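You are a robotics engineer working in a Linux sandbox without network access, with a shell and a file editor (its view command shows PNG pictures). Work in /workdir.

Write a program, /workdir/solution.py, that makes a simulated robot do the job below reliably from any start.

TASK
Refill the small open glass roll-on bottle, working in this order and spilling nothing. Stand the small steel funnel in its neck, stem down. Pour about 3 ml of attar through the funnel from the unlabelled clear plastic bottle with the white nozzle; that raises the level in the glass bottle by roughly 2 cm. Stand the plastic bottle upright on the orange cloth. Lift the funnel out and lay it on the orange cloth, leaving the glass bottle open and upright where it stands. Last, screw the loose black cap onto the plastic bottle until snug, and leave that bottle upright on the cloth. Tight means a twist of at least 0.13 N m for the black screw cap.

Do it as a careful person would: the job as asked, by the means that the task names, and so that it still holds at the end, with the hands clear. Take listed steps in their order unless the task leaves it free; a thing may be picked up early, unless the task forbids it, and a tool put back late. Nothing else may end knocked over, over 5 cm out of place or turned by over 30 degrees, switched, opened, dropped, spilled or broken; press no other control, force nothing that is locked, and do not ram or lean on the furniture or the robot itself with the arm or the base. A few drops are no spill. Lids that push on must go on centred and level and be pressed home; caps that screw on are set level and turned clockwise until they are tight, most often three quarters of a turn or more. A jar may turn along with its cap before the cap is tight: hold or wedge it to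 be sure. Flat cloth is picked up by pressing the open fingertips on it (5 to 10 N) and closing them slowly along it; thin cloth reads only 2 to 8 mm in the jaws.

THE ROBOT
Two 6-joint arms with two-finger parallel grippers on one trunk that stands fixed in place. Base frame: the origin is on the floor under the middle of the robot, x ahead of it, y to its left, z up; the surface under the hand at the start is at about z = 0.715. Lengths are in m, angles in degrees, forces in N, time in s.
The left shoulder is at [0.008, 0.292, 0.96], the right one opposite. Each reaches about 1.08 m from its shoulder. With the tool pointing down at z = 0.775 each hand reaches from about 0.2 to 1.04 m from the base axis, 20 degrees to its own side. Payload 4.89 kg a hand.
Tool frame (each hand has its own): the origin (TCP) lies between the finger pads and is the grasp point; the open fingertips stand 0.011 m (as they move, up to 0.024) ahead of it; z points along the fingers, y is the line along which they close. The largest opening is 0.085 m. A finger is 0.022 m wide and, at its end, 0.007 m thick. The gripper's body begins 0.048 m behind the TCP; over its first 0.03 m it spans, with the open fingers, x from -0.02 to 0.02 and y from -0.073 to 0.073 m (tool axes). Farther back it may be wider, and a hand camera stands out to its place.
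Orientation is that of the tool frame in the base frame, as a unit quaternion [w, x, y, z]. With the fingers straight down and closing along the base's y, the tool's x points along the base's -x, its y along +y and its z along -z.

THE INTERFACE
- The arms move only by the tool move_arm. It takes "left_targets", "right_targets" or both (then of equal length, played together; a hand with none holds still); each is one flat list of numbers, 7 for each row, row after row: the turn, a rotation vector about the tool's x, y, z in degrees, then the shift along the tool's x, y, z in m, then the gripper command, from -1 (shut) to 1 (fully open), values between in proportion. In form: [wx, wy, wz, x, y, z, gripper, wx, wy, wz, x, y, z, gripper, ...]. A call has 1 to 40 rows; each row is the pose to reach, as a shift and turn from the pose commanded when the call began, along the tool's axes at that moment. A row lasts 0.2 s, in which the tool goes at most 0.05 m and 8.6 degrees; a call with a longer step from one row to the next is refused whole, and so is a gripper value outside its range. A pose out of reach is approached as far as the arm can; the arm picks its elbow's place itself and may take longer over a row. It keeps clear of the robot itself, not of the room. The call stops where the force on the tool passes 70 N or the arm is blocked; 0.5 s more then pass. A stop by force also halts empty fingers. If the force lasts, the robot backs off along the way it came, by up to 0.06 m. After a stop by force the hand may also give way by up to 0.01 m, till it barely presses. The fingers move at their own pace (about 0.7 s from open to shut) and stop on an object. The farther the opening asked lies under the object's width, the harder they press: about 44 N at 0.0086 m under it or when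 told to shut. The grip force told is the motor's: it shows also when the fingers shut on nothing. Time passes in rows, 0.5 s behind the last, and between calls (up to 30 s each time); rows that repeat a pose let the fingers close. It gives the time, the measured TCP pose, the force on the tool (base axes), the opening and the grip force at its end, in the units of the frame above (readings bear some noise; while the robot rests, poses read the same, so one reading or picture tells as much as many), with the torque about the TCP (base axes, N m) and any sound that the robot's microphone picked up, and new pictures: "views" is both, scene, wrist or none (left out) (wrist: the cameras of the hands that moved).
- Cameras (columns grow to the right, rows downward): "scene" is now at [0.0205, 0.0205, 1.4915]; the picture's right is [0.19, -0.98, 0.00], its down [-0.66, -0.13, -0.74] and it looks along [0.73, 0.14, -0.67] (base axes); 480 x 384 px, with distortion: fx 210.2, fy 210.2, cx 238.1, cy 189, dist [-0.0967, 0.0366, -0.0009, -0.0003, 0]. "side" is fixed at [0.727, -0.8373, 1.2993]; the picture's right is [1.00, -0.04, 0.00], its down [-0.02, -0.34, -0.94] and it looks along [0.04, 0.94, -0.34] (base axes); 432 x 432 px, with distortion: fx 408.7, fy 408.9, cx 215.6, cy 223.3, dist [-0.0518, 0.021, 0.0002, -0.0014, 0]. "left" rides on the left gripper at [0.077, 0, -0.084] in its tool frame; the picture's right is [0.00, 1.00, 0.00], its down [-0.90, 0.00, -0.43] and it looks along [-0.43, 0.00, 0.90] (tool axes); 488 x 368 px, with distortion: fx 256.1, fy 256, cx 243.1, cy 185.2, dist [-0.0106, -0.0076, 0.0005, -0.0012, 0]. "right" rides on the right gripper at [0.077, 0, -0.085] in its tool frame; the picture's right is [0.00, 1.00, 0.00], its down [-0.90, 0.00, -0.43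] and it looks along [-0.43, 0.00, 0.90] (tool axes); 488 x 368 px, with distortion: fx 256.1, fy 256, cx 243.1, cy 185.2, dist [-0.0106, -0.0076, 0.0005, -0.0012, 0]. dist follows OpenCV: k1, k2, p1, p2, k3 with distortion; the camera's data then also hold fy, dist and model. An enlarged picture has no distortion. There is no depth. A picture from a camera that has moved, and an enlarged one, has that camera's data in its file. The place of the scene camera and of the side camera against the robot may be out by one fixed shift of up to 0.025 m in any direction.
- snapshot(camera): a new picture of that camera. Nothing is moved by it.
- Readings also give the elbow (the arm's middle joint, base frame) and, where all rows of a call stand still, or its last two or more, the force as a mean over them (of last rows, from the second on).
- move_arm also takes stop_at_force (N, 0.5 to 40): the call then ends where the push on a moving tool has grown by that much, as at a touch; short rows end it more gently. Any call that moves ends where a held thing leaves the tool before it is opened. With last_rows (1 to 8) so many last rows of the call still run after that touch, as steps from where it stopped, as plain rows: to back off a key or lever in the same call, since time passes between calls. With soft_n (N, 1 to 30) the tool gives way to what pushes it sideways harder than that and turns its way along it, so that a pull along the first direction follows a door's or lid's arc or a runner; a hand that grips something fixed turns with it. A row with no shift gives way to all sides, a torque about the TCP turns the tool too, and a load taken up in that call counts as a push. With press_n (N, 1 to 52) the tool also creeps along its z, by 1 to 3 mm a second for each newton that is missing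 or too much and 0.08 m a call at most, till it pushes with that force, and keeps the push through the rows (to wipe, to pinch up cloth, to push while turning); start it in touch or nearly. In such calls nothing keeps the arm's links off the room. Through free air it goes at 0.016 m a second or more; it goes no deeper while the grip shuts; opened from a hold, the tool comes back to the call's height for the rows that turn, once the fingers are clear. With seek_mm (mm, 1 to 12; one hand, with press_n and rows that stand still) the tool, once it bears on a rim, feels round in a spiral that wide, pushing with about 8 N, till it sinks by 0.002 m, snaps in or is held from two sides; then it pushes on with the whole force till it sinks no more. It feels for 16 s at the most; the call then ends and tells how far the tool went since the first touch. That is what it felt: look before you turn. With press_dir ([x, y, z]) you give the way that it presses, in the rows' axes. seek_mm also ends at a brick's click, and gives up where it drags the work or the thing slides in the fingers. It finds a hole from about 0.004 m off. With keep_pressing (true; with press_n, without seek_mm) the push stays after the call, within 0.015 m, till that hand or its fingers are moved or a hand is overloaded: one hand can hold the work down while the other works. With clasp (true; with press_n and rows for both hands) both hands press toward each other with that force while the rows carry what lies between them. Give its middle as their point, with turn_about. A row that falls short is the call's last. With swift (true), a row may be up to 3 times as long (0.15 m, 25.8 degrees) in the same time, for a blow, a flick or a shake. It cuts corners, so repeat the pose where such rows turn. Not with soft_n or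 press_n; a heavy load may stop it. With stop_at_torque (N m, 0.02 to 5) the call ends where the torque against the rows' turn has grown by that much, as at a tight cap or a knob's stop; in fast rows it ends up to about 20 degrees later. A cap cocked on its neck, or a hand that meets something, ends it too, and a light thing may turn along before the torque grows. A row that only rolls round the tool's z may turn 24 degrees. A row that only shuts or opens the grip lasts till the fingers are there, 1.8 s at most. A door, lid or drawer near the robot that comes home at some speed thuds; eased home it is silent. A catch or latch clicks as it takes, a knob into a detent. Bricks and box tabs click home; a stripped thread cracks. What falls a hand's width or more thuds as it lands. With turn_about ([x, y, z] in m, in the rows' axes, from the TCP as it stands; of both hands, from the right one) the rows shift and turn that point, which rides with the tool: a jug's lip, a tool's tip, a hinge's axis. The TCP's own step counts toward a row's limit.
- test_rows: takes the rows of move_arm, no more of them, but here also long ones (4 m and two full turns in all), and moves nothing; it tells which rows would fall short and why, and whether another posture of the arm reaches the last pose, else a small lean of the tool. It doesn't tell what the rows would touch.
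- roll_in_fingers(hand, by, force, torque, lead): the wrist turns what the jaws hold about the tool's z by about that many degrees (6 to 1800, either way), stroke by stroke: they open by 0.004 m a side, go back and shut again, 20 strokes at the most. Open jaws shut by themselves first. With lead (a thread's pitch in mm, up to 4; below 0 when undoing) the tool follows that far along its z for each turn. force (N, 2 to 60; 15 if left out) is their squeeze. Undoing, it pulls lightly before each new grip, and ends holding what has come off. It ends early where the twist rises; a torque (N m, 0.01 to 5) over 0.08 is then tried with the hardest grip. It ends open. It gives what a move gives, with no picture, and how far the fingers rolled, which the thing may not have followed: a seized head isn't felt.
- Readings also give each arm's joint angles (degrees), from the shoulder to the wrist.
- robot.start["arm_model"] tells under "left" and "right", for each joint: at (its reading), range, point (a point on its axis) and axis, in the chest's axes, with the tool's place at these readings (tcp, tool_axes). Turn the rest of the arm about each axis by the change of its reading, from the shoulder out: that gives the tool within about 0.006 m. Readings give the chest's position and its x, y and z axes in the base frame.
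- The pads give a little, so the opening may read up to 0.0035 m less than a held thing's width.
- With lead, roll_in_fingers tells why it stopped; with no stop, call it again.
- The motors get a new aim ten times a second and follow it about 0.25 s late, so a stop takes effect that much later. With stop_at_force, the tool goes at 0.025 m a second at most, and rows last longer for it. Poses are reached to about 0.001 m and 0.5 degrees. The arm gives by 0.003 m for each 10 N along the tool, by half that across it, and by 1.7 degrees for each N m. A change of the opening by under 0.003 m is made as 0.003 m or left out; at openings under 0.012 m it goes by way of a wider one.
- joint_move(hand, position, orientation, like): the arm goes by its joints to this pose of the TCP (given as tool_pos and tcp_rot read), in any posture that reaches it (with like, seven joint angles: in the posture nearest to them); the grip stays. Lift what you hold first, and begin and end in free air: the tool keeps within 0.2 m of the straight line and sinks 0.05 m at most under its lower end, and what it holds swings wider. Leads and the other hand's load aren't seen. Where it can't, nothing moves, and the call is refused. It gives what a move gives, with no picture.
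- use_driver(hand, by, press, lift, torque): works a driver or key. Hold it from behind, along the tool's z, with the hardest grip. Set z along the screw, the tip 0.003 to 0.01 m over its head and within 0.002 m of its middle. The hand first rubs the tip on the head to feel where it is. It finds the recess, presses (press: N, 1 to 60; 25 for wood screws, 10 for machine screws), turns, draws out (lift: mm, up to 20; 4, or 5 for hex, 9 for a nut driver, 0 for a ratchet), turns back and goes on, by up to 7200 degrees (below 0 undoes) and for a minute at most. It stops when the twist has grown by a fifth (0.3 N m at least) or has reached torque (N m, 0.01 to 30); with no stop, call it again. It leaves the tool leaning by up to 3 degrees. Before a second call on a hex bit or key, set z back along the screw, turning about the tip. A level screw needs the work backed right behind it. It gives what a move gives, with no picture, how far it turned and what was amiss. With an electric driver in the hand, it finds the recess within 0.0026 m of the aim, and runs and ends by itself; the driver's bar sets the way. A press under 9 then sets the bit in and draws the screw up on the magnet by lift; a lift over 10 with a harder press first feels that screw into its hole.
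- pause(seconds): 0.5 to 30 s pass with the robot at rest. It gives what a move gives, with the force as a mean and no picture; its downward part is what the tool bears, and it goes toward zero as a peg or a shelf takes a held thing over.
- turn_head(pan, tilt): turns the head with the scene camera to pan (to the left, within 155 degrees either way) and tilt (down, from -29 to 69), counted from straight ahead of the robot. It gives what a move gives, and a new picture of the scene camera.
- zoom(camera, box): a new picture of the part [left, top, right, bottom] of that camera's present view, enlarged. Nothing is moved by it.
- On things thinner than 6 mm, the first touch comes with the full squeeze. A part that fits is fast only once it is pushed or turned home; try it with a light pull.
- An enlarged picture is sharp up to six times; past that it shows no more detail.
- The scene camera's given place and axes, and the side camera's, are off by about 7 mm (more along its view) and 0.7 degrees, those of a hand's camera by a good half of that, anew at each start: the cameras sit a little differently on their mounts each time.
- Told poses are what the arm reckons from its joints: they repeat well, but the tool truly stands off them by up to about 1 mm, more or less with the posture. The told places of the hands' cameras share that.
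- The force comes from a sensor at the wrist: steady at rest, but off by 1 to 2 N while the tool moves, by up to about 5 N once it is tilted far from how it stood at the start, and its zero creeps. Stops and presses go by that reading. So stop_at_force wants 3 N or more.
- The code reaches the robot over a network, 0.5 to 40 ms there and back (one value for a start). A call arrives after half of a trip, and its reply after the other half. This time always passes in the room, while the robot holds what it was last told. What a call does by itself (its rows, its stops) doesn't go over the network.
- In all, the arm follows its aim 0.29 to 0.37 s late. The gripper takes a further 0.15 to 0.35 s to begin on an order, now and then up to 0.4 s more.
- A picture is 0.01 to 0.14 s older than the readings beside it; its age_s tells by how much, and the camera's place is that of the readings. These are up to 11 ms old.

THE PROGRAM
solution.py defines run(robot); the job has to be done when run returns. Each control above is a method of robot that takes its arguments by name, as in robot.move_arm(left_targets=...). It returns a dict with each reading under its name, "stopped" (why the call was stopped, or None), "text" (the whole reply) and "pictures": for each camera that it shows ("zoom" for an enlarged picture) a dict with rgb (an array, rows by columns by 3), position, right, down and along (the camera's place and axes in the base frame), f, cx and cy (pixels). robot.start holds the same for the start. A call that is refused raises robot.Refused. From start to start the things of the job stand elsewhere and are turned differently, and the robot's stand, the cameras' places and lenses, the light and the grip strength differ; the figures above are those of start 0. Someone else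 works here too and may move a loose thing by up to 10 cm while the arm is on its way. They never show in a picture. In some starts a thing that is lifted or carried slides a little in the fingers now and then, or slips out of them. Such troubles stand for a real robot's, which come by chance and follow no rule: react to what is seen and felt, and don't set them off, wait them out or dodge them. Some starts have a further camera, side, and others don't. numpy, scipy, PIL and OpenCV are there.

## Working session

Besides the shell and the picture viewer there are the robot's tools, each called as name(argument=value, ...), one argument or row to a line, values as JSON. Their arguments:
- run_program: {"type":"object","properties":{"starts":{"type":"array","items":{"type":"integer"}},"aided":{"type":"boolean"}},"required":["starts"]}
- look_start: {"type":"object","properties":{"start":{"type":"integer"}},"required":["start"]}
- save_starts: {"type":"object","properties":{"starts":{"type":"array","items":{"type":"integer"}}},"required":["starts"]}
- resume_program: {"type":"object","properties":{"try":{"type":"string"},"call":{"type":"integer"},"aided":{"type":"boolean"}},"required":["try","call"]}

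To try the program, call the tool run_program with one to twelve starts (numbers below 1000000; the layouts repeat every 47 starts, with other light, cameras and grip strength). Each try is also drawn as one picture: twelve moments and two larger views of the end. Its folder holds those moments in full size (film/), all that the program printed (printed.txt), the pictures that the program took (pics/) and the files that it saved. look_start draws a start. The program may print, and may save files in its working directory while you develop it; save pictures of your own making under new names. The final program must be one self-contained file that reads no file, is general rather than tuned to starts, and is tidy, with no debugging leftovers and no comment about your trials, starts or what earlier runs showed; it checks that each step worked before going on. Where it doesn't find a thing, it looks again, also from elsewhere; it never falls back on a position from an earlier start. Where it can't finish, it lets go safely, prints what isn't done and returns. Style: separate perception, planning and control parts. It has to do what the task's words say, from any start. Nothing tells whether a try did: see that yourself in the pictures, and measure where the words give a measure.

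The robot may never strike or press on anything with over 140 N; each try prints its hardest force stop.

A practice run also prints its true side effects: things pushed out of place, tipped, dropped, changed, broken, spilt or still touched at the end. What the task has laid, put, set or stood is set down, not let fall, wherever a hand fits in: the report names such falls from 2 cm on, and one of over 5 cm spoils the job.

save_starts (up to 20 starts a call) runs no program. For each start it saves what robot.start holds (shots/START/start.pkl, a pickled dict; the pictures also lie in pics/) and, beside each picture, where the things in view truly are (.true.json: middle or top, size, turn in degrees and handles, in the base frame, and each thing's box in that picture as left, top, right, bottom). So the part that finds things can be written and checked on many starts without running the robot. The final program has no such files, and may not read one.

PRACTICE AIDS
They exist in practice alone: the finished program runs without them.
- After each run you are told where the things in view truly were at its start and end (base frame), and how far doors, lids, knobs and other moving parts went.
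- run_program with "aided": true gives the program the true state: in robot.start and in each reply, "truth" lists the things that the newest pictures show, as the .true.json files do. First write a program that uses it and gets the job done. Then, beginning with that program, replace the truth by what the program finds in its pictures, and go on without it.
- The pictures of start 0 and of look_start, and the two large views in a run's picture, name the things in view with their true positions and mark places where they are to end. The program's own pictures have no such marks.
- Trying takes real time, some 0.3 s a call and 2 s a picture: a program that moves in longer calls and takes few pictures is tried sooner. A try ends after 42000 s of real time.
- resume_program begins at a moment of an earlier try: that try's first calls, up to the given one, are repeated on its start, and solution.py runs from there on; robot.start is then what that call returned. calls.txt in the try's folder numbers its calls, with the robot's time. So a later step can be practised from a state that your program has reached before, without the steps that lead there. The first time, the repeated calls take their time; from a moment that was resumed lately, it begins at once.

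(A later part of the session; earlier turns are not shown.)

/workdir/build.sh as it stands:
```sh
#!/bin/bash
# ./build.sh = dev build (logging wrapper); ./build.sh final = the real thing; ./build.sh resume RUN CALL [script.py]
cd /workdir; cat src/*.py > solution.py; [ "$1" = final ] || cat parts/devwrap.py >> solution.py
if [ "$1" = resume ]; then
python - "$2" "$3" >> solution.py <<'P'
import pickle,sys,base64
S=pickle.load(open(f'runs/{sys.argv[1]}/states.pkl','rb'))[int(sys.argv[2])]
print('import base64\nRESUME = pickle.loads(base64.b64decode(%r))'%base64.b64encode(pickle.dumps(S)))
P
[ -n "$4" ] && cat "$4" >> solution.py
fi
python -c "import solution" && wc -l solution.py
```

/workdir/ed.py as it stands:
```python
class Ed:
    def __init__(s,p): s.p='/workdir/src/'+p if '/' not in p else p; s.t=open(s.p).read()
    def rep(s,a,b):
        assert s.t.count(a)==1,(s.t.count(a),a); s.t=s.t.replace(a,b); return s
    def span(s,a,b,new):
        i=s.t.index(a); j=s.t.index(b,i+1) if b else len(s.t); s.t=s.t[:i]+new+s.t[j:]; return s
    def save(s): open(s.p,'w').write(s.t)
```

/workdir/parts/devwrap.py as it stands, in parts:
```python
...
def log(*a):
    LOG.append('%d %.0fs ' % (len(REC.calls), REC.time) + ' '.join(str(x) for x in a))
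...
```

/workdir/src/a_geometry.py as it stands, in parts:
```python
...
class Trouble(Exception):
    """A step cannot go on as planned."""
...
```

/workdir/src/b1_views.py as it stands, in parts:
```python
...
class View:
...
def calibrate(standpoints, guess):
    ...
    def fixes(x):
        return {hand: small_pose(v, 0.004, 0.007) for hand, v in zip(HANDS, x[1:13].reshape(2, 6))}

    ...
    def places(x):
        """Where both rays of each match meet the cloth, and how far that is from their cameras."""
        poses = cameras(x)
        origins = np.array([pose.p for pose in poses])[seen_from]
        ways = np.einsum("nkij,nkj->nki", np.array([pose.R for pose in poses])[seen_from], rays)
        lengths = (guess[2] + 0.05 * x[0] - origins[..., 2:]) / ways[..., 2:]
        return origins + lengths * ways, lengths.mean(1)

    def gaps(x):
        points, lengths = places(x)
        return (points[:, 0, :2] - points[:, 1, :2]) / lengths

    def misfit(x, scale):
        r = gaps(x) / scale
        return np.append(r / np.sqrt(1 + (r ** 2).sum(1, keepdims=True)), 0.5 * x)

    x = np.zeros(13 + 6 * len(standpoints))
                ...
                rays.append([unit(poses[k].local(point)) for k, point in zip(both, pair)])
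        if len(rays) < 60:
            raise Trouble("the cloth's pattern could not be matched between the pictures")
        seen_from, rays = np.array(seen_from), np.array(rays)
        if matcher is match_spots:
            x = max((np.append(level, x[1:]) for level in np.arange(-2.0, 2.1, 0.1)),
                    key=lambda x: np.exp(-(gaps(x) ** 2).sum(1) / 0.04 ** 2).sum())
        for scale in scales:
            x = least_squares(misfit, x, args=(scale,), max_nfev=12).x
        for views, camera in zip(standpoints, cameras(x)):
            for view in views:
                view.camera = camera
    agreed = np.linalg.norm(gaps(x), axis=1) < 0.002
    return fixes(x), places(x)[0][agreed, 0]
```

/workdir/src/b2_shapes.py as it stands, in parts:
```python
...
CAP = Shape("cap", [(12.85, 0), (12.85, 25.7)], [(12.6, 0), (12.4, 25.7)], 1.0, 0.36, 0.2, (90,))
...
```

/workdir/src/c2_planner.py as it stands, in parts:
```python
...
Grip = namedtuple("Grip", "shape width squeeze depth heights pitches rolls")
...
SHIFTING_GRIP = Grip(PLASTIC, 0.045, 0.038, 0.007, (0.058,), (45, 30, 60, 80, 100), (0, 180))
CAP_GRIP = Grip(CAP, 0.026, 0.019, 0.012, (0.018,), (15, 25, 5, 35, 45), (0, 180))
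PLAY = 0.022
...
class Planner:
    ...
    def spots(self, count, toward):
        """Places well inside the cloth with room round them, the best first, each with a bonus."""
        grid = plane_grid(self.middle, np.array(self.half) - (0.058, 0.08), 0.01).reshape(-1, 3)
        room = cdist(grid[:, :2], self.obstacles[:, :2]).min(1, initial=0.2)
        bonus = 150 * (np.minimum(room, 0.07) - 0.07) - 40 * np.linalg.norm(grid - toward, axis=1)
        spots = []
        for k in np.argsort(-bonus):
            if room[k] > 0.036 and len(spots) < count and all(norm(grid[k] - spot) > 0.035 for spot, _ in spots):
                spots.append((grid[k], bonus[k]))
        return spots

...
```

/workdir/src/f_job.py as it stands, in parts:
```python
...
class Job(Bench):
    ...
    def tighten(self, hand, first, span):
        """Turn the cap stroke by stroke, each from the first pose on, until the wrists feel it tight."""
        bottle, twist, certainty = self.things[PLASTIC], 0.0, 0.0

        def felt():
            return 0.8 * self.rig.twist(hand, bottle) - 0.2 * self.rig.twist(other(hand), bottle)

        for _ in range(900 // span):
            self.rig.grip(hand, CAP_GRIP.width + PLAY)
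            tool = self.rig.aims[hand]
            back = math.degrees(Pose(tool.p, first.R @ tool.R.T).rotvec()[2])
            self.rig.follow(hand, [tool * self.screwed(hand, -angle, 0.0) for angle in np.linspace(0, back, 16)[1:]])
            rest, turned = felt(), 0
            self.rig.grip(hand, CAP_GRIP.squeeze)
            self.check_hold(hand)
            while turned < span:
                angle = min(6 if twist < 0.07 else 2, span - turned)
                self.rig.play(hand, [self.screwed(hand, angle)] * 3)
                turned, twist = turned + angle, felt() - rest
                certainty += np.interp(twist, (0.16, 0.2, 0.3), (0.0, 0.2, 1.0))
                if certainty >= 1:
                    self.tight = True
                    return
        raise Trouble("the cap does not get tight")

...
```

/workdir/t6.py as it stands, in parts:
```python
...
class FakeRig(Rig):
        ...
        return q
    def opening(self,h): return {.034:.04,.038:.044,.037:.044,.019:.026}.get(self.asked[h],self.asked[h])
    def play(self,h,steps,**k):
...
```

```bash
cd /workdir; head -40 runs/024_start0/log.txt | cut -c1-220; echo; cat runs/024_start1/log.txt | cut -c1-200
```

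```text
0 0s STEP survey cpu 0
30 43s cal (842.7,-129.1,835.0) (1094.7,22.1,835.0) 6 (-0.0,-0.0,-0.0)[0. 0. 0.] (0.0,0.0,0.0)[0. 0. 0.]
30 43s  find cap (0,) 0.34 err(1.2,0.1,-11.3) t0.0/0
30 43s  find plastic bottle (0,) 0.27 err(9.5,-4.4,-9.3) t0.1/0
30 43s  find glass bottle (0,) 0.24 err(107.2,138.3,-10.7) t0.0/0
30 43s  find funnel (0,) 0.29 err(5.4,-4.7,-8.7) t1.0/0
30 43s  find cap (90,) 0.00 err(73.0,5.1,-9.9) t89.8/0
30 43s stock plaerr(9.1,-4.5,-8.9) t0.1/0 glaerr(106.5,138.4,-11.4) t0.0/0 funerr(4.8,-4.8,-8.0) t1.6/0 litter 1
30 43s TROUBLE not found: cap
37 94s  rest plastic bottle lll 0.23 err(10.2,-2.0,-9.3) t0.0/0
37 94s  rest glass bottle lll 0.00 err(106.5,138.4,-11.4) t0.0/0
37 94s  rest funnel lll 0.34 err(3.2,-8.1,-8.6) t4.7/0
37 94s  find cap (0,) 0.22 err(-0.5,2.3,-9.9) t0.0/0
37 94s  find glass bottle (0,) 0.18 err(2.0,-13.9,-11.6) t0.0/0
37 94s  find cap (90,) 0.27 err(0.5,1.8,-10.3) t89.9/0
37 94s  find glass bottle () 0.00 None
37 94s stock plaerr(10.5,-2.0,-9.6) t0.0/0 funerr(3.6,-8.6,-8.9) t5.3/0 litter 0
44 118s  rest plastic bottle lll 0.17 err(10.8,-2.5,-9.8) t0.1/0
44 118s  find cap (0,) 0.26 err(1.6,-0.4,-10.5) t0.0/0
44 118s  find plastic bottle (0,) 0.18 err(4.8,0.7,-9.4) t0.0/0
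44 118s  find glass bottle (0,) 0.12 err(-1.6,-6.3,-9.6) t0.0/0
44 118s  find cap (90,) 0.19 err(65.2,6.6,-10.3) t90.1/0
44 118s  find plastic bottle (90,) 0.17 err(26.5,18.8,-34.2) t90.5/0
44 118s  find glass bottle () 0.00 None
44 118s stock funerr(3.1,-6.8,-7.4) t3.3/0 litter 17
44 118s TROUBLE not found: cap, plastic bottle, glass bottle
52 156s  rest funnel lll 0.36 err(1.5,-8.4,-7.9) t4.3/0
52 156s  find cap (0,) 0.29 err(-4.1,-0.4,-10.1) t0.1/0
52 156s  find plastic bottle (0,) 0.25 err(10.1,-4.1,-9.6) t0.0/0
52 156s  find glass bottle (0,) 0.18 err(106.2,138.6,-10.5) t0.0/0
52 156s  find cap (90,) 0.30 err(-2.3,0.5,-10.4) t91.1/0
52 156s  find glass bottle () 0.00 None
52 156s stock funerr(1.6,-8.7,-8.1) t4.4/0 plaerr(10.1,-4.1,-9.5) t0.0/0 litter 1
60 183s  find cap (0,) 0.25 err(-5.2,0.4,-8.6) t0.0/0
60 183s  find glass bottle (0,) 0.16 err(105.2,139.3,-10.4) t0.0/0
60 183s  find cap (90,) 0.05 err(73.8,7.0,-10.0) t89.9/0
60 183s  find glass bottle () 0.00 None
60 183s stock plaerr(8.6,-2.9,-8.2) t0.0/0 funerr(3.0,-6.0,-6.0) t1.9/0 litter 0
60 183s TROUBLE not found: cap, glass bottle
68 213s  rest plastic bottle lll 0.25 err(9.1,-2.1,-7.9) t0.0/0

0 0s STEP survey cpu 0
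30 41s cal (786.4,-192.3,845.9) (1038.6,211.0,845.9) 1140 (-0.9,1.8,0.8)[-0.    0.42  0.11] (1.2,-4.4,-3.5)[-0.38 -0.09  0.1 ]
30 41s  find cap (0,) 0.76 err(-1.6,0.9,0.6) t0.0/0
30 41s  find plastic bottle (0,) 0.60 err(-1.1,0.5,1.4) t0.0/0
30 41s  find glass bottle (0,) 0.47 err(-0.8,0.3,1.0) t0.0/0
30 41s  find funnel (0,) 0.60 err(-0.5,0.1,0.7) t0.3/1
30 41s stock caperr(-1.6,0.9,0.6) t0.0/0 plaerr(-1.1,0.6,1.5) t0.1/0 glaerr(-0.8,0.3,1.0) t0.0/0 funerr(-0.5,0.0,0.6) t0.3/1 litter 10
30 41s STEP seat_funnel cpu 21
30 41s grasp funnel r az14 p45 r0 m32
33 68s  rest funnel r 0.54 err(-0.5,0.7,0.1) t1.2/1
35 70s  rest funnel r 0.51 err(-0.5,0.5,0.2) t1.3/1
37 71s  rest funnel r 0.44 err(-0.4,0.5,0.4) t1.4/1
39 75s  closed 0.0409 22.2 [0.7 1.5 2.9]
41 77s  held funnel r 0.41 err(-0.0,1.0,0.5) t1.2/1 chg (-0.1,-0.8,0.2) 0.2
42 81s lookout l az-60 p64 r0 m-10
45 89s  rest glass bottle lr 0.32 err(-1.1,0.5,0.1) t0.1/0
45 89s  held funnel lr 0.47 err(-1.4,1.2,0.4) t0.1/0 chg (0.8,-0.1,-0.5) 0.1
45 89s   foot (-0.1,-0.0,0.0)
48 90s  rest glass bottle lr 0.36 err(-1.0,0.6,0.1) t0.1/0
48 90s  held funnel lr 0.47 err(-1.2,0.4,0.3) t0.2/0 chg (-0.0,0.3,0.3) 0.1
48 90s   foot (-0.0,-0.0,0.0)
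50 98s  feel False (844.5,-80.8,943.1) [1.3 1.6 2.8]
52 98s  rest glass bottle lr 0.29 err(-0.8,0.6,0.2) t0.1/0
52 98s  held funnel lr 0.43 err(-0.9,1.4,0.4) t0.3/0 chg (-0.2,-0.3,0.1) 0.1
55 102s  rest glass bottle l 0.27 err(-0.9,0.6,0.1) t0.1/0
56 102s  rest funnel l 0.41 err(-0.5,0.2,-0.4) t0.6/1
56 102s STEP pour cpu 24
57 109s grasp plastic bottle lF az-14 p72 r180 m13
62 129s  rest plastic bottle l 0.46 err(-2.2,-0.8,0.7) t0.2/0
64 131s  rest plastic bottle l 0.45 err(-2.3,-0.8,0.7) t0.2/0
66 133s  rest plastic bottle l 0.49 err(-2.1,-0.9,0.3) t0.1/0
68 136s  closed 0.0439 21.9 [-1.6 -0.3 -1.8]
70 138s  held plastic bottle l 0.44 err(-1.7,-0.6,-0.4) t0.1/0 chg (-0.6,0.6,0.8) 0.2
71 141s lookout r az75 p57 r0 m-8
74 150s  rest glass bottle r 0.30 err(0.1,-0.6,0.1) t0.1/0
76 153s  level 9.8 0.547
76 153s  tip 60
79 157s  rest funnel lr 0.52 err(-2.5,-0.7,-0.2) t1.3/1
79 157s  held plastic bottle lr 0.42 err(-2.3,-1.1,-0.1) t60.2/60 chg (1.3,-1.0,-0.2) 0.2
79 157s  tip 78
84 165s  level 9.8 0.576
85 165s  held plastic bottle l 0.34 err(-1.4,-1.1,-0.3) t69.8/70 chg (-0.5,0.4,0.7) 0.2
85 165s  tip 84
90 173s  level 9.8 0.567
91 173s  held plastic bottle l 0.35 err(-1.4,-0.2,0.2) t70.2/70 chg (-0.1,-0.2,-0.1) 0.1
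91 173s  tip 90
96 182s  level 9.8 0.592
97 182s  held plastic bottle l 0.35 err(-1.7,-0.9,-0.4) t72.1/72 chg (0.2,0.1,0.1) 0.1
97 182s  tip 96
102 191s  level 9.8 0.615
103 191s  held plastic bottle l 0.35 err(-1.2,-1.1,-0.5) t78.3/78 chg (-0.1,-0.1,-0.2) 0.1
103 191s  tip 102
108 199s  level 9.8 0.584
109 199s  held plastic bottle l 0.37 err(-1.4,-0.5,-0.0) t84.3/84 chg (0.1,-0.5,0.5) 0.2
109 199s  tip 108
114 208s  level 13.4 0.351
116 210s  level 13.4 0.364
117 210s  held plastic bottle l 0.42 err(-1.6,-0.4,-0.7) t89.9/90 chg (-0.0,0.4,0.0) 0.4
117 210s  tip 108
122 222s  level 18.6 0.687
123 222s  held plastic bottle l 0.41 err(-0.9,-0.4,-0.5) t89.9/90 chg (0.0,0.4,-0.1) 0.1
123 222s  tip 108
128 233s  level 24.0 0.638
129 233s  held plastic bottle l 0.41 err(-1.7,-0.2,-0.2) t90.2/90 chg (-0.1,-0.4,-0.1) 0.1
129 233s  tip 108
134 242s  level 27.2 0.627
135 242s  held plastic bottle l 0.42 err(-1.7,-0.4,-0.8) t90.1/90 chg (-0.1,0.4,0.1) 0.1
135 242s  tip 108
140 250s  level 29.6 0.619
141 250s  held plastic bottle l 0.42 err(-1.4,-0.3,-0.4) t89.9/90 chg (0.1,-0.1,0.1) 0.1
142 255s STEP stand_bottle cpu 28
142 255s put lF az-15 p72 r180 m45 (836.7,129.9,894.4)
145 269s  held plastic bottle l 0.47 err(-1.2,-0.6,-0.2) t0.2/0 chg (-1.0,0.5,-1.5) 0.2
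147 274s stopped stopped in row 13 (left hand): the force on the tool changed by as muc
147 274s  feel True (838.8,130.0,893.8) [-1.1 -0.7 -0.7]
150 279s  rest plastic bottle l 0.52 err(-2.4,-0.2,0.8) t0.1/0
150 279s STEP lay_funnel cpu 32
151 287s grasp funnel r az16 p44 r0 m27
154 296s  rest funnel r 0.55 err(-0.8,0.5,-0.0) t1.0/1
156 297s  rest funnel r 0.50 err(-0.1,0.7,-0.1) t0.5/1
158 299s  rest funnel r 0.40 err(-0.1,0.7,0.2) t0.5/1
160 302s  closed 0.0403 22.4 [0.8 1.6 2.9]
162 304s  held funnel r 0.37 err(0.0,0.5,0.9) t1.8/2 chg (0.2,0.1,0.1) 1.4
162 304s put r az-17 p22 r180 m30 (823.7,4.0,874.7)
163 315s SLID small steel funnel (0.6,3.1,-0.4) tilt 68 open 0.0403
165 318s  held funnel r 0.39 err(-0.4,1.4,1.2) t68.3/68 chg (0.8,1.2,-0.4) 0.3
167 322s stopped stopped in row 11 (right hand): the force on the tool changed by as mu
167 322s  feel True (823.6,5.2,874.6) [0.3 0.2 2.3]
170 326s  rest funnel r 0.38 err(0.0,0.9,1.6) t67.9/67
170 326s STEP screw_cap cpu 39
172 339s grasp cap l az-30 p15 r0 m20
176 353s  rest cap l 0.58 err(-0.9,0.9,0.9) t0.0/0
178 354s  rest cap l 0.59 err(-1.4,1.0,1.0) t0.1/0
180 356s  rest cap l 0.55 err(-1.3,0.7,1.1) t0.1/0
182 359s  closed 0.0261 22.6 [ 0.  -0.6 -0.3]
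184 361s  held cap l 0.47 err(0.1,0.4,0.3) t0.1/0 chg (-0.3,0.0,0.2) 0.2
185 366s grasp plastic bottle rF az31 p88 r180 m10
189 379s  rest plastic bottle r 0.55 err(-1.7,0.6,0.4) t0.1/0
191 381s  rest plastic bottle r 0.51 err(-1.9,0.8,0.2) t0.1/0
193 383s  rest plastic bottle r 0.39 err(-1.6,1.2,-0.1) t0.0/0
195 386s  closed 0.0446 26.1 [0.9 2.4 2.8]
197 386s  rest plastic bottle lr 0.37 err(-1.7,0.0,0.3) t0.2/0
197 386s  held cap lr 0.49 err(-2.3,-0.1,-0.3) t0.3/0 chg (2.0,0.3,0.4) 0.3
197 386s   foot (-0.2,-0.0,0.0)
200 388s  rest plastic bottle lr 0.38 err(-1.9,0.2,0.1) t0.3/0
200 388s  held cap lr 0.49 err(-2.4,0.2,-0.4) t0.6/1 chg (0.4,0.4,-0.1) 0.4
200 388s   foot (0.0,0.0,0.0)
202 397s stopped stopped in row 31 (left hand): the force on the tool changed by as muc
202 397s  feel True (843.0,127.9,959.8) [-0.7  0.   0.5]
203 405s stopped stopped in row 3 (left hand): it sank and bears again, or is held from
223 440s   twist own 1 4 2 2 6 3 1 4 5 3 3 6 5 4 4 5 | holder 7 7 8 10 6 6 7 5 0 7 6 10 7 6 13 14
242 470s   twist own 2 1 0 0 4 3 1 3 3 4 2 6 1 1 1 3 | holder 1 3 1 0 -3 0 4 6 4 0 0 4 -3 2 4 3
262 501s   twist own 5 4 5 6 6 4 4 7 6 7 8 8 6 5 5 8 8 | holder -1 1 3 -1 0 -2 0 -1 0 2 5 1 3 2 8 3 -4
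287 539s   twist own 5 6 6 8 7 6 4 9 6 9 9 9 8 7 9 14 15 20 21 22 23 25 | holder 0 0 7 3 4 0 4 2 0 0 -1 0 4 2 0 3 4 9 11 14 12 15
292 554s STEP None cpu 44
307 579s stock caperr(-1.2,1.0,0.5) t1.7/0 plaerr(-1.5,0.9,1.4) t0.4/0 glaerr(0.2,-0.5,-0.3) t0.1/0 funerr(-0.2,-0.2,0.6) t68.5/67 litter 21
309 590s STEP None cpu 48
```

View /workdir/runs/024_start1/film.png

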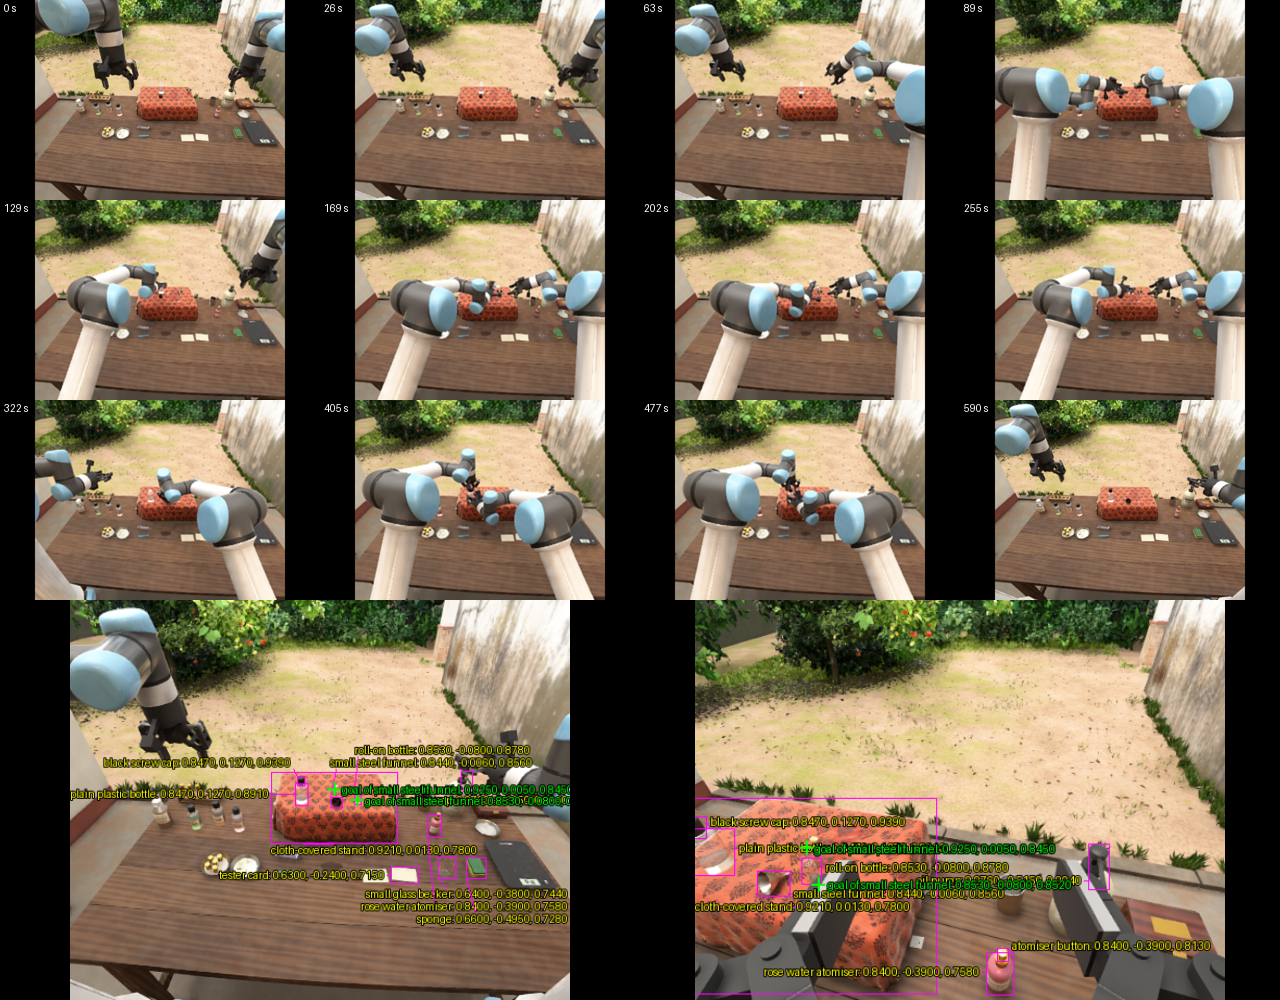

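```bash
cd /workdir && cat > lg.sh <<'E'
#!/bin/bash
# short log: ./lg.sh RUN...
for r in "$@"; do echo "== $r"; python - $r <<'P'
import sys,re
L=open(f'/workdir/runs/{sys.argv[1]}/log.txt').read().split('\n'); lev=[]; low=[]
for l in L:
    w=l.split()
    if len(w)<3: print(l[:150]) if l.strip() else 0; continue
    if w[2]=='level': lev.append(w[3]+('' if float(w[4])>.45 else '?')); continue
    if w[2]=='tip': lev.append('t'+w[3]); continue
    if w[2] in('rest','held'):
        m=re.search(r' (-?\d\.\d\d) ',l); c=re.search(r'chg \((.*)\) (.*)',l)
        big=c and (max(abs(float(v)) for v in c[1].split(','))>2.5 or float(c[2])>3)
        if float(m[1])<(.22 if 'glass' in l else .3) or big: print(l[:130])
        continue
    if w[2] in('foot','closed','lookout','stopped','put','find','STEP','feel','cal') : 
        if w[2]=='STEP' and lev: print('   ',' '.join(lev)); lev=[]
        if w[2]=='find' and float(re.search(r'\) (-?\d\.\d\d) ',l)[1])<.4: print(l[:110])
        if w[2]=='cal': print(l[:62])
        continue
    if w[2]=='twist': tw=l; continue
    if w[2]=='grasp': print(' '.join(w[:1]+w[3:])); continue
    if w[2]=='stock' and 'tw' in dir(): print(tw[:200]); del tw
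    print(l[:170])
P
done
E
chmod +x lg.sh; ./lg.sh 024_start2 024_start4; grep twist runs/024_start[24]/log.txt | cut -c1-250
```

```text
== 024_start2
30 42s cal (787.2,-235.4,845.8) (1039.4,167.8,845.8) 1150 (2.6
30 42s stock caperr(-1.2,1.4,0.5) t0.0/0 plaerr(-0.9,1.0,1.6) t0.0/0 glaerr(-0.9,0.8,1.1) t0.0/0 funerr(-0.5,0.6,0.8) t0.9/0 litter 11
30 funnel r az15 p44 r0 m31
57 plastic bottle lF az-60 p80 r180 m13
    9.8 t60 t78 9.8 t84 9.8 t90 9.8 t96 9.8 t102 9.8 t108 11.8? 11.8? t108 16.8 t108 20.6 t108 24.6 t108 27.0 t108 28.2
157 funnel r az16 p46 r0 m26
168 315s  held funnel r 0.35 err(-1.3,1.3,1.8) t2.6/3 chg (0.2,-0.8,-0.8) 3.5
176 cap r az-15 p15 r0 m13
188 plastic bottle lF az-42 p88 r180 m12
199 380s  held cap lr 0.43 err(-0.8,2.1,1.7) t0.4/0 chg (-3.1,-0.3,0.2) 0.4
284 526s   twist own 7 5 3 8 5 4 6 5 6 6 5 10 12 13 14 15 20 19 22 21 | holder -4 0 0 0 1 -3 -1 -3 -1 -2 -2 10 10 12 14 19 19 22 21 26
304 564s stock caperr(-1.2,-0.0,0.9) t0.5/0 plaerr(-1.0,0.2,1.9) t0.2/0 glaerr(-1.1,0.3,1.3) t0.1/0 funerr(-2.2,0.1,1.3) t68.2/67 litter 23
== 024_start4
30 43s cal (797.8,-173.4,845.3) (1033.0,212.9,845.3) 1066 (-0.
30 43s stock caperr(-1.2,0.4,-0.0) t0.1/0 plaerr(-0.9,1.0,1.1) t0.0/0 glaerr(-0.8,0.7,0.6) t0.0/0 funerr(-0.6,0.6,0.0) t0.1/0 litter 8
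31 funnel l az-15 p45 r0 m32
58 plastic bottle lF az-14 p79 r180 m17
    9.8 t60 t78 9.8 t84 9.8 t90 9.8 t96 9.8 t102 9.8 t108 11.6? 11.6? t108 15.4? 14.8? 15.4? 15.4? t108 17.6 t111 20.2 t111 25.0 t111 27.8 t111 29.2
169 funnel r az16 p46 r0 m27
188 cap l az-29 p15 r0 m15
201 plastic bottle rF az20 p87 r180 m10
297 562s   twist own 0 3 1 2 2 0 0 1 1 2 3 9 11 11 16 17 17 21 22 22 | holder 0 -4 -1 0 0 -3 -5 1 0 -3 3 10 9 9 14 12 16 18 19 24
317 601s stock caperr(0.0,1.4,-0.5) t0.2/0 plaerr(0.2,1.1,0.6) t0.2/0 glaerr(-0.2,0.9,1.5) t0.0/0 funerr(-0.9,0.4,0.1) t67.6/67 litter 16
runs/024_start2/log.txt:225 440s   twist own 2 6 3 4 6 4 3 6 2 5 3 6 5 4 4 0 | holder 0 3 2 0 2 5 8 4 11 6 14 14 10 15 16 14
runs/024_start2/log.txt:243 467s   twist own 2 4 5 5 6 4 5 3 5 2 6 5 3 1 2 | holder -3 0 0 0 0 2 0 -1 4 1 2 -2 4 4 -4
runs/024_start2/log.txt:261 494s   twist own 0 1 1 5 1 0 3 3 1 3 1 1 2 1 0 | holder -1 2 10 4 5 9 12 9 5 7 4 5 7 6 3
runs/024_start2/log.txt:284 526s   twist own 7 5 3 8 5 4 6 5 6 6 5 10 12 13 14 15 20 19 22 21 | holder -4 0 0 0 1 -3 -1 -3 -1 -2 -2 10 10 12 14 19 19 22 21 26
runs/024_start4/log.txt:238 471s   twist own 6 5 4 5 0 4 3 3 3 2 4 3 2 3 3 | holder -1 3 0 0 -1 0 0 -1 4 0 0 0 -2 -4 0
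runs/024_start4/log.txt:256 499s   twist own 4 6 4 5 4 6 1 3 3 4 2 4 3 2 3 | holder 6 2 0 4 2 3 -1 2 0 1 -2 3 0 1 3
runs/024_start4/log.txt:274 527s   twist own 3 2 3 2 3 4 4 2 3 2 1 2 0 3 1 | holder 2 6 5 6 4 7 5 6 10 11 6 4 2 1 0
runs/024_start4/log.txt:297 562s   twist own 0 3 1 2 2 0 0 1 1 2 3 9 11 11 16 17 17 21 22 22 | holder 0 -4 -1 0 0 -3 -5 1 0 -3 3 10 9 9 14 12 16 18 19 24
```

```bash
cd /workdir && export OMP_NUM_THREADS=1 OPENBLAS_NUM_THREADS=1 && python - <<'E'
from ed import Ed
Ed('b1_views.py').rep('''    def misfit(x, scale):
        r = gaps(x) / scale
        return np.append(r / np.sqrt(1 + (r ** 2).sum(1, keepdims=True)), 0.5 * x)
''','''    def misfit(change, x, scale):
        r = gaps(x + change) / scale
        return np.append(r / np.sqrt(1 + (r ** 2).sum(1, keepdims=True)), 0.5 * (x + change))
''').rep('''            x = least_squares(misfit, x, args=(scale,), max_nfev=12).x
''','''            x = x + least_squares(misfit, np.zeros_like(x), args=(x, scale), max_nfev=12).x
''').rep('''    return fixes(x), places(x)[0][agreed, 0]''','''    if agreed.sum() < 200:
        raise Trouble("the pictures do not agree on the cloth's place")
    return fixes(x), places(x)[0][agreed, 0]''').save()
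Ed('f_job.py').rep('np.interp(twist, (0.16, 0.2, 0.3), (0.0, 0.2, 1.0))','np.interp(twist, (0.14, 0.2, 0.28, 0.38), (0.0, 0.05, 0.2, 1.0))').save()
Ed('c2_planner.py').rep('Grip(CAP, 0.026, 0.019,','Grip(CAP, 0.026, 0.017,').rep('(0.058, 0.08)','(0.064, 0.08)').save()
E
sed -i 's/\.019:\.026/.017:.026/' t6.py; ./build.sh; cat replay.py; timeout 300 python replay.py 024_start0 2>&1 | head -12 | cut -c1-200; timeout 250 python t6.py '[0,8,16,21,24,25,32,43]'
```

```text
1913 solution.py
"""python replay.py RUN : replay recorded replies through the current solution.py (dev build)."""
import sys, pickle, glob, cv2, numpy as np
class Replay:
    class Refused(Exception): pass
    def __init__(self, run, stop=None):
        self.start, self.calls = pickle.load(open(f'runs/{run}/rec.pkl', 'rb')); self.n = 0; self.stop = stop
        files = sorted(glob.glob(f'runs/{run}/pics/*_zoom.png'), key=lambda f: int(f.split('/')[-1].split('_')[0]))
        self.files = dict(zip([k for k, c in enumerate(self.calls) if c[0] == 'zoom'], files))
    def reply(self, k):
        r = self.calls[k][2]
        if k in self.files: r['pictures']['zoom']['rgb'] = cv2.imread(self.files[k])[..., ::-1].copy()
        return r
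    def __getattr__(self, name):
        def call(**kw):
            out = {}
            while self.n < len(self.calls) and name == 'zoom' and self.calls[self.n][0] != 'zoom':
                out.update(self.calls[self.n][2]); self.n += 1; sys.modules['solution'].REC.calls.append(('skipped', {}, {}))
            if self.n >= len(self.calls) or (self.stop and self.n >= self.stop): raise EOFError(f'ended at {self.n}')
            if name != 'zoom' and self.calls[self.n][0] == 'zoom':
                self.extra = True; return {'stopped': None, 'drop': True}
            self.n += 1
            if isinstance(self.calls[self.n - 1][2], str): raise self.Refused(self.calls[self.n - 1][2])
            return {**out, **self.reply(self.n - 1)}
        return call
if __name__ == '__main__':
    import solution
    solution.run(Replay(sys.argv[1])); print('\n'.join(solution.LOG)); pickle.dump(solution.FITS, open(f'runs/{sys.argv[1]}/fits.pkl' if len(sys.argv) > 2 else '/tmp/fits.pkl', 'wb'))
    if len(sys.argv) > 2: pickle.dump(solution.STATES, open(f'runs/{sys.argv[1]}/states.pkl', 'wb'))
Trouble: the right hand fell short of its aim.
Trouble: the left hand fell short of its aim.
Trouble: the left hand fell short of its aim.
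Trouble: the left hand fell short of its aim.
Trouble: the left hand fell short of its aim.
Trouble: the left hand fell short of its aim.
Trouble: the left hand fell short of its aim.
Trouble: the left hand fell short of its aim.
Trouble: the left hand fell short of its aim.
Trouble: the left hand fell short of its aim.
Not done, or not seen to be done: pouring the attar through the funnel; laying the funnel on the cloth; screwing the cap on
32 | calls | 21 | pics | 85s | cpu 24
0 F r14/25 m29|P lF-14/88^ m8|put36|F r14/44 m24|put20|C r59/35 m12|P lF-46/88^ m12|span30 rows 1125 17s
8 F r0/45 m32|P lF-45/80^ m4|put26|F l-15/34 m22|put10|C r-14/25 m0|P lF-35/88^ m10|span45 rows 1218 20s
16 F r14/45 m32|P lF-14/80^ m16|put26|F l-15/34 m22|put24|C l-45/35 m13|P rF35/88^ m9|span30 rows 1135 20s
21 F l-30/45 m32|P lF-30/80^ m13|put22|F l-15/34 m22|put16|C l-59/45 m5|P rF39/88^ m9|span30 rows 1113 22s
24 F l-30/45 m32|P lF-30/80^ m16|put-975|F l-15/34 m22|put-990|RESTAND|RESTAND|C l0/14 m22|put21|C l-32/35 m13|P rF33/88^ m9|span30 rows 1166 61s
25 F r44/45 m31|P lF-30/88^ m6|put30|F r14/45 m28|put18|C r75/35 m7|P lF-43/88^ m12|span30 rows 1114 21s
32 F r0/45 m32|P lF-30/80^ m16|put17|F r14/45 m28|put15|C r59/25 m3|P lF-49/88^ m11|span30 rows 1126 18s
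43 F r14/45 m32|RESTAND|P l-14/29 m42|put27|P rF25/80^ m17|put52|F l-15/45 m27|put38|C l-75/5 m27|P rF27/88^ m13|span90 rows 1180 29s
```

run_program(
  starts=[0,55,65,71,73,90,5,11],
  aided=true,
)

```text
start 0: the program ran to its end; ended at 745 s after 410 calls; force stops 0; side effects: none; picture: runs/025_start0/film.png
truly, at the start (base frame, m): small steel funnel middle [0.981, -0.125, 0.865], turned 48.0 degrees; roll-on bottle middle [0.918, -0.121, 0.878], turned -180.0 degrees; cloth-covered stand middle [0.971, -0.037, 0.78], turned -90.0 degrees; plain plastic bottle middle [1.005, 0.009, 0.891], turned -51.0 degrees; orange cloth top [0.975, -0.045, 0.845], turned -90.0 degrees
truly, at the end (base frame, m): small steel funnel middle [0.909, -0.043, 0.857], turned -133.0 degrees; roll-on bottle middle [0.918, -0.121, 0.878], turned -180.0 degrees; cloth-covered stand middle [0.971, -0.037, 0.78], turned -90.0 degrees; plain plastic bottle middle [0.908, 0.07, 0.891], turned -53.0 degrees; orange cloth top [0.975, -0.045, 0.845], turned -90.0 degrees; black screw cap middle [0.87, 0.33, 0.808], turned -87.0 degrees; black screw cap middle [0.9, 0.42, 0.808], turned -88.0 degrees; black screw cap middle [0.87, 0.51, 0.808], turned -90.0 degrees; gold cap middle [0.7, 0.352, 0.73], turned -90.0 degrees; gold cap middle [0.69, 0.381, 0.73], turned -90.0 degrees; gold cap middle [0.675, 0.36, 0.73], turned -90.0 degrees; black screw cap middle [0.908, 0.07, 0.939], turned -171.0 degrees; gold cap middle [0.66, 0.381, 0.73], turned -90.0 degrees; gold cap middle [0.65, 0.352, 0.73], turned -90.0 degrees; white nozzle middle [0.908, 0.07, 0.937], turned -53.0 degrees; steel cap dish middle [0.675, 0.36, 0.723], turned -90.0 degrees
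truly, parts that move: syringe plunger slides from 0 (shut) to 58 (open) mm: -0 at the start, -0 to -0 on the way, -0 at the end; atomiser button slides from 0 (shut) to 6 (open) mm: -0 at the start, -0 to -0 on the way, -0 at the end
410 | calls | 91 | pics | 745s | cpu 50

start 55: the program ran to its end; ended at 486 s after 233 calls; force stops 0; side effects: none; picture: runs/025_start55/film.png
truly, at the start (base frame, m): small steel funnel middle [0.96, -0.188, 0.865], turned 128.0 degrees; roll-on bottle middle [0.889, 0.022, 0.878], turned 145.0 degrees; cloth-covered stand middle [0.971, -0.037, 0.78], turned -90.0 degrees; plain plastic bottle middle [0.944, 0.074, 0.891], turned -72.0 degrees; orange cloth top [0.975, -0.045, 0.845], turned -90.0 degrees
truly, at the end (base frame, m): small steel funnel middle [0.9, -0.052, 0.857], turned -12.0 degrees; roll-on bottle middle [0.889, 0.022, 0.878], turned 145.0 degrees; cloth-covered stand middle [0.971, -0.037, 0.78], turned -90.0 degrees; plain plastic bottle middle [0.898, -0.154, 0.891], turned -55.0 degrees; orange cloth top [0.975, -0.045, 0.845], turned -90.0 degrees; black screw cap middle [0.87, 0.33, 0.808], turned -87.0 degrees; black screw cap middle [0.9, 0.42, 0.808], turned -88.0 degrees; black screw cap middle [0.87, 0.51, 0.808], turned -90.0 degrees; gold cap middle [0.7, 0.352, 0.73], turned -90.0 degrees; gold cap middle [0.69, 0.381, 0.73], turned -90.0 degrees; gold cap middle [0.675, 0.36, 0.73], turned -90.0 degrees; gold cap middle [0.66, 0.381, 0.73], turned -90.0 degrees; gold cap middle [0.65, 0.352, 0.73], turned -90.0 degrees; steel cap dish middle [0.675, 0.36, 0.723], turned -90.0 degrees; roller plug middle [0.687, 0.273, 0.725], turned 81.0 degrees; roller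 plug middle [0.664, 0.272, 0.725], turned 40.0 degrees
truly, parts that move: syringe plunger slides from 0 (shut) to 58 (open) mm: -0 at the start, -0 to -0 on the way, -0 at the end; atomiser button slides from 0 (shut) to 6 (open) mm: -0 at the start, -0 to -0 on the way, -0 at the end; oil pump slides from 0 (shut) to 13 (open) mm: -0 at the start, -0 to -0 on the way, -0 at the end
Trouble: the funnel is not where it was.
Trouble: the cap cannot be reached.
Trouble: the right hand has no clear way out.
Trouble: the right hand has no clear way out.
Trouble: the right hand has no clear way out.
Trouble: the right hand has no clear way out.
Trouble: the right hand has no clear way out.
Trouble: the right hand has no clear way out.
Trouble: the right hand has no clear way out.
Trouble: the right hand has no clear way out.
Not done, or not seen to be done: screwing the cap on
233 | calls | 99 | pics | 486s | cpu 87

start 65: the program ran to its end; ended at 700 s after 361 calls; force stops 0; side effects: none; picture: runs/025_start65/film.png
truly, at the start (base frame, m): small steel funnel middle [0.809, -0.05, 0.854], turned -133.0 degrees; roll-on bottle middle [0.903, -0.089, 0.878], turned 2.0 degrees; cloth-covered stand middle [0.921, 0.013, 0.78], turned -90.0 degrees; plain plastic bottle middle [0.92, 0.09, 0.891], turned -90.0 degrees; orange cloth top [0.925, 0.005, 0.845], turned -90.0 degrees
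truly, at the end (base frame, m): small steel funnel middle [0.856, 0.118, 0.857], turned 107.0 degrees; roll-on bottle middle [0.903, -0.089, 0.878], turned 2.0 degrees; cloth-covered stand middle [0.921, 0.013, 0.78], turned -90.0 degrees; plain plastic bottle middle [0.855, -0.014, 0.891], turned -91.0 degrees; orange cloth top [0.925, 0.005, 0.845], turned -90.0 degrees; atomiser button middle [0.84, -0.39, 0.813], slid to -0.0 (shut 0.0, open 0.006); oil pump middle [0.976, -0.515, 0.904], slid to -0.0 (shut 0.0, open 0.013); small glass beaker middle [0.64, -0.38, 0.744], turned -90.0 degrees; rose water atomiser middle [0.84, -0.39, 0.758], turned -90.0 degrees; black screw cap middle [0.855, -0.014, 0.939], turned -100.0 degrees; white nozzle middle [0.855, -0.014, 0.937], turned -91.0 degrees; sponge middle [0.66, -0.495, 0.728]; tester card middle [0.63, -0.24, 0.715], turned -95.0 degrees
truly, parts that move: syringe plunger slides from 0 (shut) to 58 (open) mm: -0 at the start, -0 to -0 on the way, -0 at the end; atomiser button slides from 0 (shut) to 6 (open) mm: -0 at the start, -0 to -0 on the way, -0 at the end; oil pump slides from 0 (shut) to 13 (open) mm: -0 at the start, -0 to -0 on the way, -0 at the end
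Trouble: the funnel is not seen in the fingers.
Trouble: the left hand has no clear route.
361 | calls | 119 | pics | 700s | cpu 98

start 71: the program ran to its end; ended at 772 s after 388 calls; force stops 0; side effects: none; picture: runs/025_start71/film.png
truly, at the start (base frame, m): small steel funnel middle [0.882, -0.163, 0.863], turned 113.0 degrees; roll-on bottle middle [0.896, 0.046, 0.878], turned 40.0 degrees; cloth-covered stand middle [0.971, 0.013, 0.78], turned -90.0 degrees; plain plastic bottle middle [0.953, 0.131, 0.891], turned 111.0 degrees; orange cloth top [0.975, 0.005, 0.845], turned -90.0 degrees; gold cap middle [0.65, 0.402, 0.73], turned -90.0 degrees; roller plug middle [0.655, 0.3, 0.725], turned 107.0 degrees; roller plug middle [0.664, 0.322, 0.725], turned 40.0 degrees; gold cap middle [0.675, 0.41, 0.73], turned -90.0 degrees; gold cap middle [0.66, 0.431, 0.73], turned -90.0 degrees; roller plug middle [0.687, 0.323, 0.725], turned 81.0 degrees; gold cap middle [0.7, 0.402, 0.73], turned -90.0 degrees; gold cap middle [0.69, 0.431, 0.73], turned -90.0 degrees; roller plug middle [0.696, 0.299, 0.725], turned 14.0 degrees; steel plug dish middle [0.675, 0.305, 0.723], turned -90.0 degrees; black screw cap middle [0.87, 0.38, 0.808], turned -87.0 degrees
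truly, at the end (base frame, m): small steel funnel middle [1.008, 0.115, 0.857], turned -86.0 degrees; roll-on bottle middle [0.896, 0.046, 0.878], turned 40.0 degrees; cloth-covered stand middle [0.971, 0.013, 0.78], turned -90.0 degrees; plain plastic bottle middle [0.905, -0.087, 0.891], turned 113.0 degrees; orange cloth top [0.975, 0.005, 0.845], turned -90.0 degrees; atomiser button middle [0.89, -0.39, 0.813], slid to -0.0 (shut 0.0, open 0.006); black screw cap middle [0.905, -0.087, 0.939], turned 145.0 degrees; white nozzle middle [0.905, -0.087, 0.937], turned 113.0 degrees; small glass beaker middle [0.69, -0.38, 0.744], turned -90.0 degrees; oil pump middle [1.026, -0.515, 0.904], slid to -0.0 (shut 0.0, open 0.013); rose water atomiser middle [0.89, -0.39, 0.758], turned -90.0 degrees; sponge middle [0.71, -0.495, 0.728]; tester card middle [0.68, -0.24, 0.715], turned -95.0 degrees
truly, parts that move: syringe plunger slides from 0 (shut) to 58 (open) mm: -0 at the start, -0 to -0 on the way, -0 at the end; atomiser button slides from 0 (shut) to 6 (open) mm: -0 at the start, -0 to -0 on the way, -0 at the end; oil pump slides from 0 (shut) to 13 (open) mm: -0 at the start, -0 to -0 on the way, -0 at the end
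388 | calls | 99 | pics | 772s | cpu 99

start 73: the program ran to its end; ended at 661 s after 342 calls; force stops 0; side effects: none; picture: runs/025_start73/film.png
truly, at the start (base frame, m): small steel funnel middle [1.022, 0.104, 0.865], turned 66.0 degrees; roll-on bottle middle [0.869, -0.031, 0.878], turned 38.0 degrees; cloth-covered stand middle [0.921, 0.013, 0.78], turned -90.0 degrees; plain plastic bottle middle [0.946, 0.106, 0.891], turned -104.0 degrees; orange cloth top [0.925, 0.005, 0.845], turned -90.0 degrees
truly, at the end (base frame, m): small steel funnel middle [0.94, -0.08, 0.857], turned -39.0 degrees; roll-on bottle middle [0.869, -0.031, 0.878], turned 38.0 degrees; cloth-covered stand middle [0.921, 0.013, 0.78], turned -90.0 degrees; plain plastic bottle middle [0.865, 0.13, 0.891], turned -106.0 degrees; orange cloth top [0.925, 0.005, 0.845], turned -90.0 degrees; atomiser button middle [0.84, -0.39, 0.813], slid to -0.0 (shut 0.0, open 0.006); oil pump middle [0.976, -0.515, 0.904], slid to -0.0 (shut 0.0, open 0.013); small glass beaker middle [0.64, -0.38, 0.744], turned -90.0 degrees; rose water atomiser middle [0.84, -0.39, 0.758], turned -90.0 degrees; sponge middle [0.66, -0.495, 0.728]; tester card middle [0.63, -0.24, 0.715], turned -95.0 degrees
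truly, parts that move: syringe plunger slides from 0 (shut) to 58 (open) mm: -0 at the start, -0 to -0 on the way, -0 at the end; atomiser button slides from 0 (shut) to 6 (open) mm: -0 at the start, -0 to -0 on the way, -0 at the end; oil pump slides from 0 (shut) to 13 (open) mm: -0 at the start, -0 to -0 on the way, -0 at the end
342 | calls | 99 | pics | 661s | cpu 59

start 90: the program ran to its end; ended at 622 s after 337 calls; force stops 0; side effects: none; picture: runs/025_start90/film.png
truly, at the start (base frame, m): small steel funnel middle [0.964, 0.035, 0.865], turned 3.0 degrees; roll-on bottle middle [0.831, 0.16, 0.878], turned -73.0 degrees; cloth-covered stand middle [0.871, 0.063, 0.78], turned -90.0 degrees; plain plastic bottle middle [0.924, 0.18, 0.891], turned -138.0 degrees; orange cloth top [0.875, 0.055, 0.845], turned -90.0 degrees
truly, at the end (base frame, m): small steel funnel middle [0.925, 0.125, 0.857], turned -141.0 degrees; roll-on bottle middle [0.831, 0.16, 0.878], turned -73.0 degrees; cloth-covered stand middle [0.871, 0.063, 0.78], turned -90.0 degrees; plain plastic bottle middle [0.804, 0.025, 0.891], turned -150.0 degrees; orange cloth top [0.875, 0.055, 0.845], turned -90.0 degrees; atomiser button middle [0.79, -0.34, 0.813], slid to -0.0 (shut 0.0, open 0.006); oil pump middle [0.926, -0.465, 0.904], slid to -0.0 (shut 0.0, open 0.013); rose water atomiser middle [0.79, -0.34, 0.758], turned -90.0 degrees; small glass beaker middle [0.59, -0.33, 0.744], turned -90.0 degrees; sponge middle [0.61, -0.445, 0.728]; black screw cap middle [0.77, 0.43, 0.808], turned -87.0 degrees; glass stirring rod middle [0.94, -0.355, 0.775], turned -90.0 degrees; pump bottle middle [0.94, -0.465, 0.797], turned -90.0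 degrees; black screw cap middle [0.804, 0.025, 0.939], turned -39.0 degrees; white nozzle middle [0.804, 0.025, 0.937], turned -150.0 degrees
truly, parts that move: atomiser button slides from 0 (shut) to 6 (open) mm: -0 at the start, -0 to -0 on the way, -0 at the end; syringe plunger slides from 0 (shut) to 58 (open) mm: -0 at the start, -0 to -0 on the way, -0 at the end; oil pump slides from 0 (shut) to 13 (open) mm: -0 at the start, -0 to -0 on the way, -0 at the end
337 | calls | 101 | pics | 622s | cpu 64

start 5: the program ran to its end; ended at 591 s after 315 calls; force stops 0; side effects: none; picture: runs/025_start5/film.png
truly, at the start (base frame, m): small steel funnel middle [0.969, 0.105, 0.865], turned 93.0 degrees; roll-on bottle middle [0.838, 0.032, 0.878], turned -99.0 degrees; cloth-covered stand middle [0.921, 0.063, 0.78], turned -90.0 degrees; plain plastic bottle middle [0.912, 0.198, 0.891], turned 100.0 degrees; orange cloth top [0.925, 0.055, 0.845], turned -90.0 degrees
truly, at the end (base frame, m): small steel funnel middle [0.902, -0.012, 0.857], turned -33.0 degrees; roll-on bottle middle [0.838, 0.032, 0.878], turned -99.0 degrees; cloth-covered stand middle [0.921, 0.063, 0.78], turned -90.0 degrees; plain plastic bottle middle [0.936, 0.167, 0.891], turned 71.0 degrees; orange cloth top [0.925, 0.055, 0.845], turned -90.0 degrees; atomiser button middle [0.84, -0.34, 0.813], slid to -0.0 (shut 0.0, open 0.006); oil pump middle [0.976, -0.465, 0.904], slid to -0.0 (shut 0.0, open 0.013); small glass beaker middle [0.64, -0.33, 0.744], turned -90.0 degrees; rose water atomiser middle [0.84, -0.34, 0.758], turned -90.0 degrees; sponge middle [0.66, -0.445, 0.728]
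truly, parts that move: syringe plunger slides from 0 (shut) to 58 (open) mm: -0 at the start, -0 to -0 on the way, -0 at the end; atomiser button slides from 0 (shut) to 6 (open) mm: -0 at the start, -0 to -0 on the way, -0 at the end; oil pump slides from 0 (shut) to 13 (open) mm: -0 at the start, -0 to -0 on the way, -0 at the end
315 | calls | 89 | pics | 591s | cpu 55

start 11: the program ran to its end; ended at 591 s after 314 calls; force stops 0; side effects: none; picture: runs/025_start11/film.png
truly, at the start (base frame, m): small steel funnel middle [1.011, -0.036, 0.865], turned 79.0 degrees; roll-on bottle middle [0.84, 0.123, 0.878], turned 82.0 degrees; cloth-covered stand middle [0.921, 0.013, 0.78], turned -90.0 degrees; plain plastic bottle middle [0.909, 0.161, 0.891], turned 41.0 degrees; orange cloth top [0.925, 0.005, 0.845], turned -90.0 degrees; tester card middle [0.63, -0.24, 0.715], turned -95.0 degrees; tester card middle [0.62, -0.14, 0.715], turned -86.0 degrees
truly, at the end (base frame, m): small steel funnel middle [0.931, -0.085, 0.857], turned -39.0 degrees; roll-on bottle middle [0.84, 0.123, 0.878], turned 82.0 degrees; cloth-covered stand middle [0.921, 0.013, 0.78], turned -90.0 degrees; plain plastic bottle middle [0.849, -0.024, 0.891], turned 90.0 degrees; orange cloth top [0.925, 0.005, 0.845], turned -90.0 degrees; atomiser button middle [0.84, -0.39, 0.813], slid to -0.0 (shut 0.0, open 0.006); oil pump middle [0.976, -0.515, 0.904], slid to -0.0 (shut 0.0, open 0.013); small glass beaker middle [0.64, -0.38, 0.744], turned -90.0 degrees; rose water atomiser middle [0.84, -0.39, 0.758], turned -90.0 degrees; black screw cap middle [0.849, -0.024, 0.939], turned -98.0 degrees; white nozzle middle [0.849, -0.024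, 0.937], turned 90.0 degrees; sponge middle [0.66, -0.495, 0.728]; tester card middle [0.63, -0.24, 0.715], turned -95.0 degrees
truly, parts that move: syringe plunger slides from 0 (shut) to 58 (open) mm: -0 at the start, -0 to -0 on the way, -0 at the end; atomiser button slides from 0 (shut) to 6 (open) mm: -0 at the start, -0 to -0 on the way, -0 at the end; oil pump slides from 0 (shut) to 13 (open) mm: -0 at the start, -0 to -0 on the way, -0 at the end
314 | calls | 93 | pics | 592s | cpu 48
```

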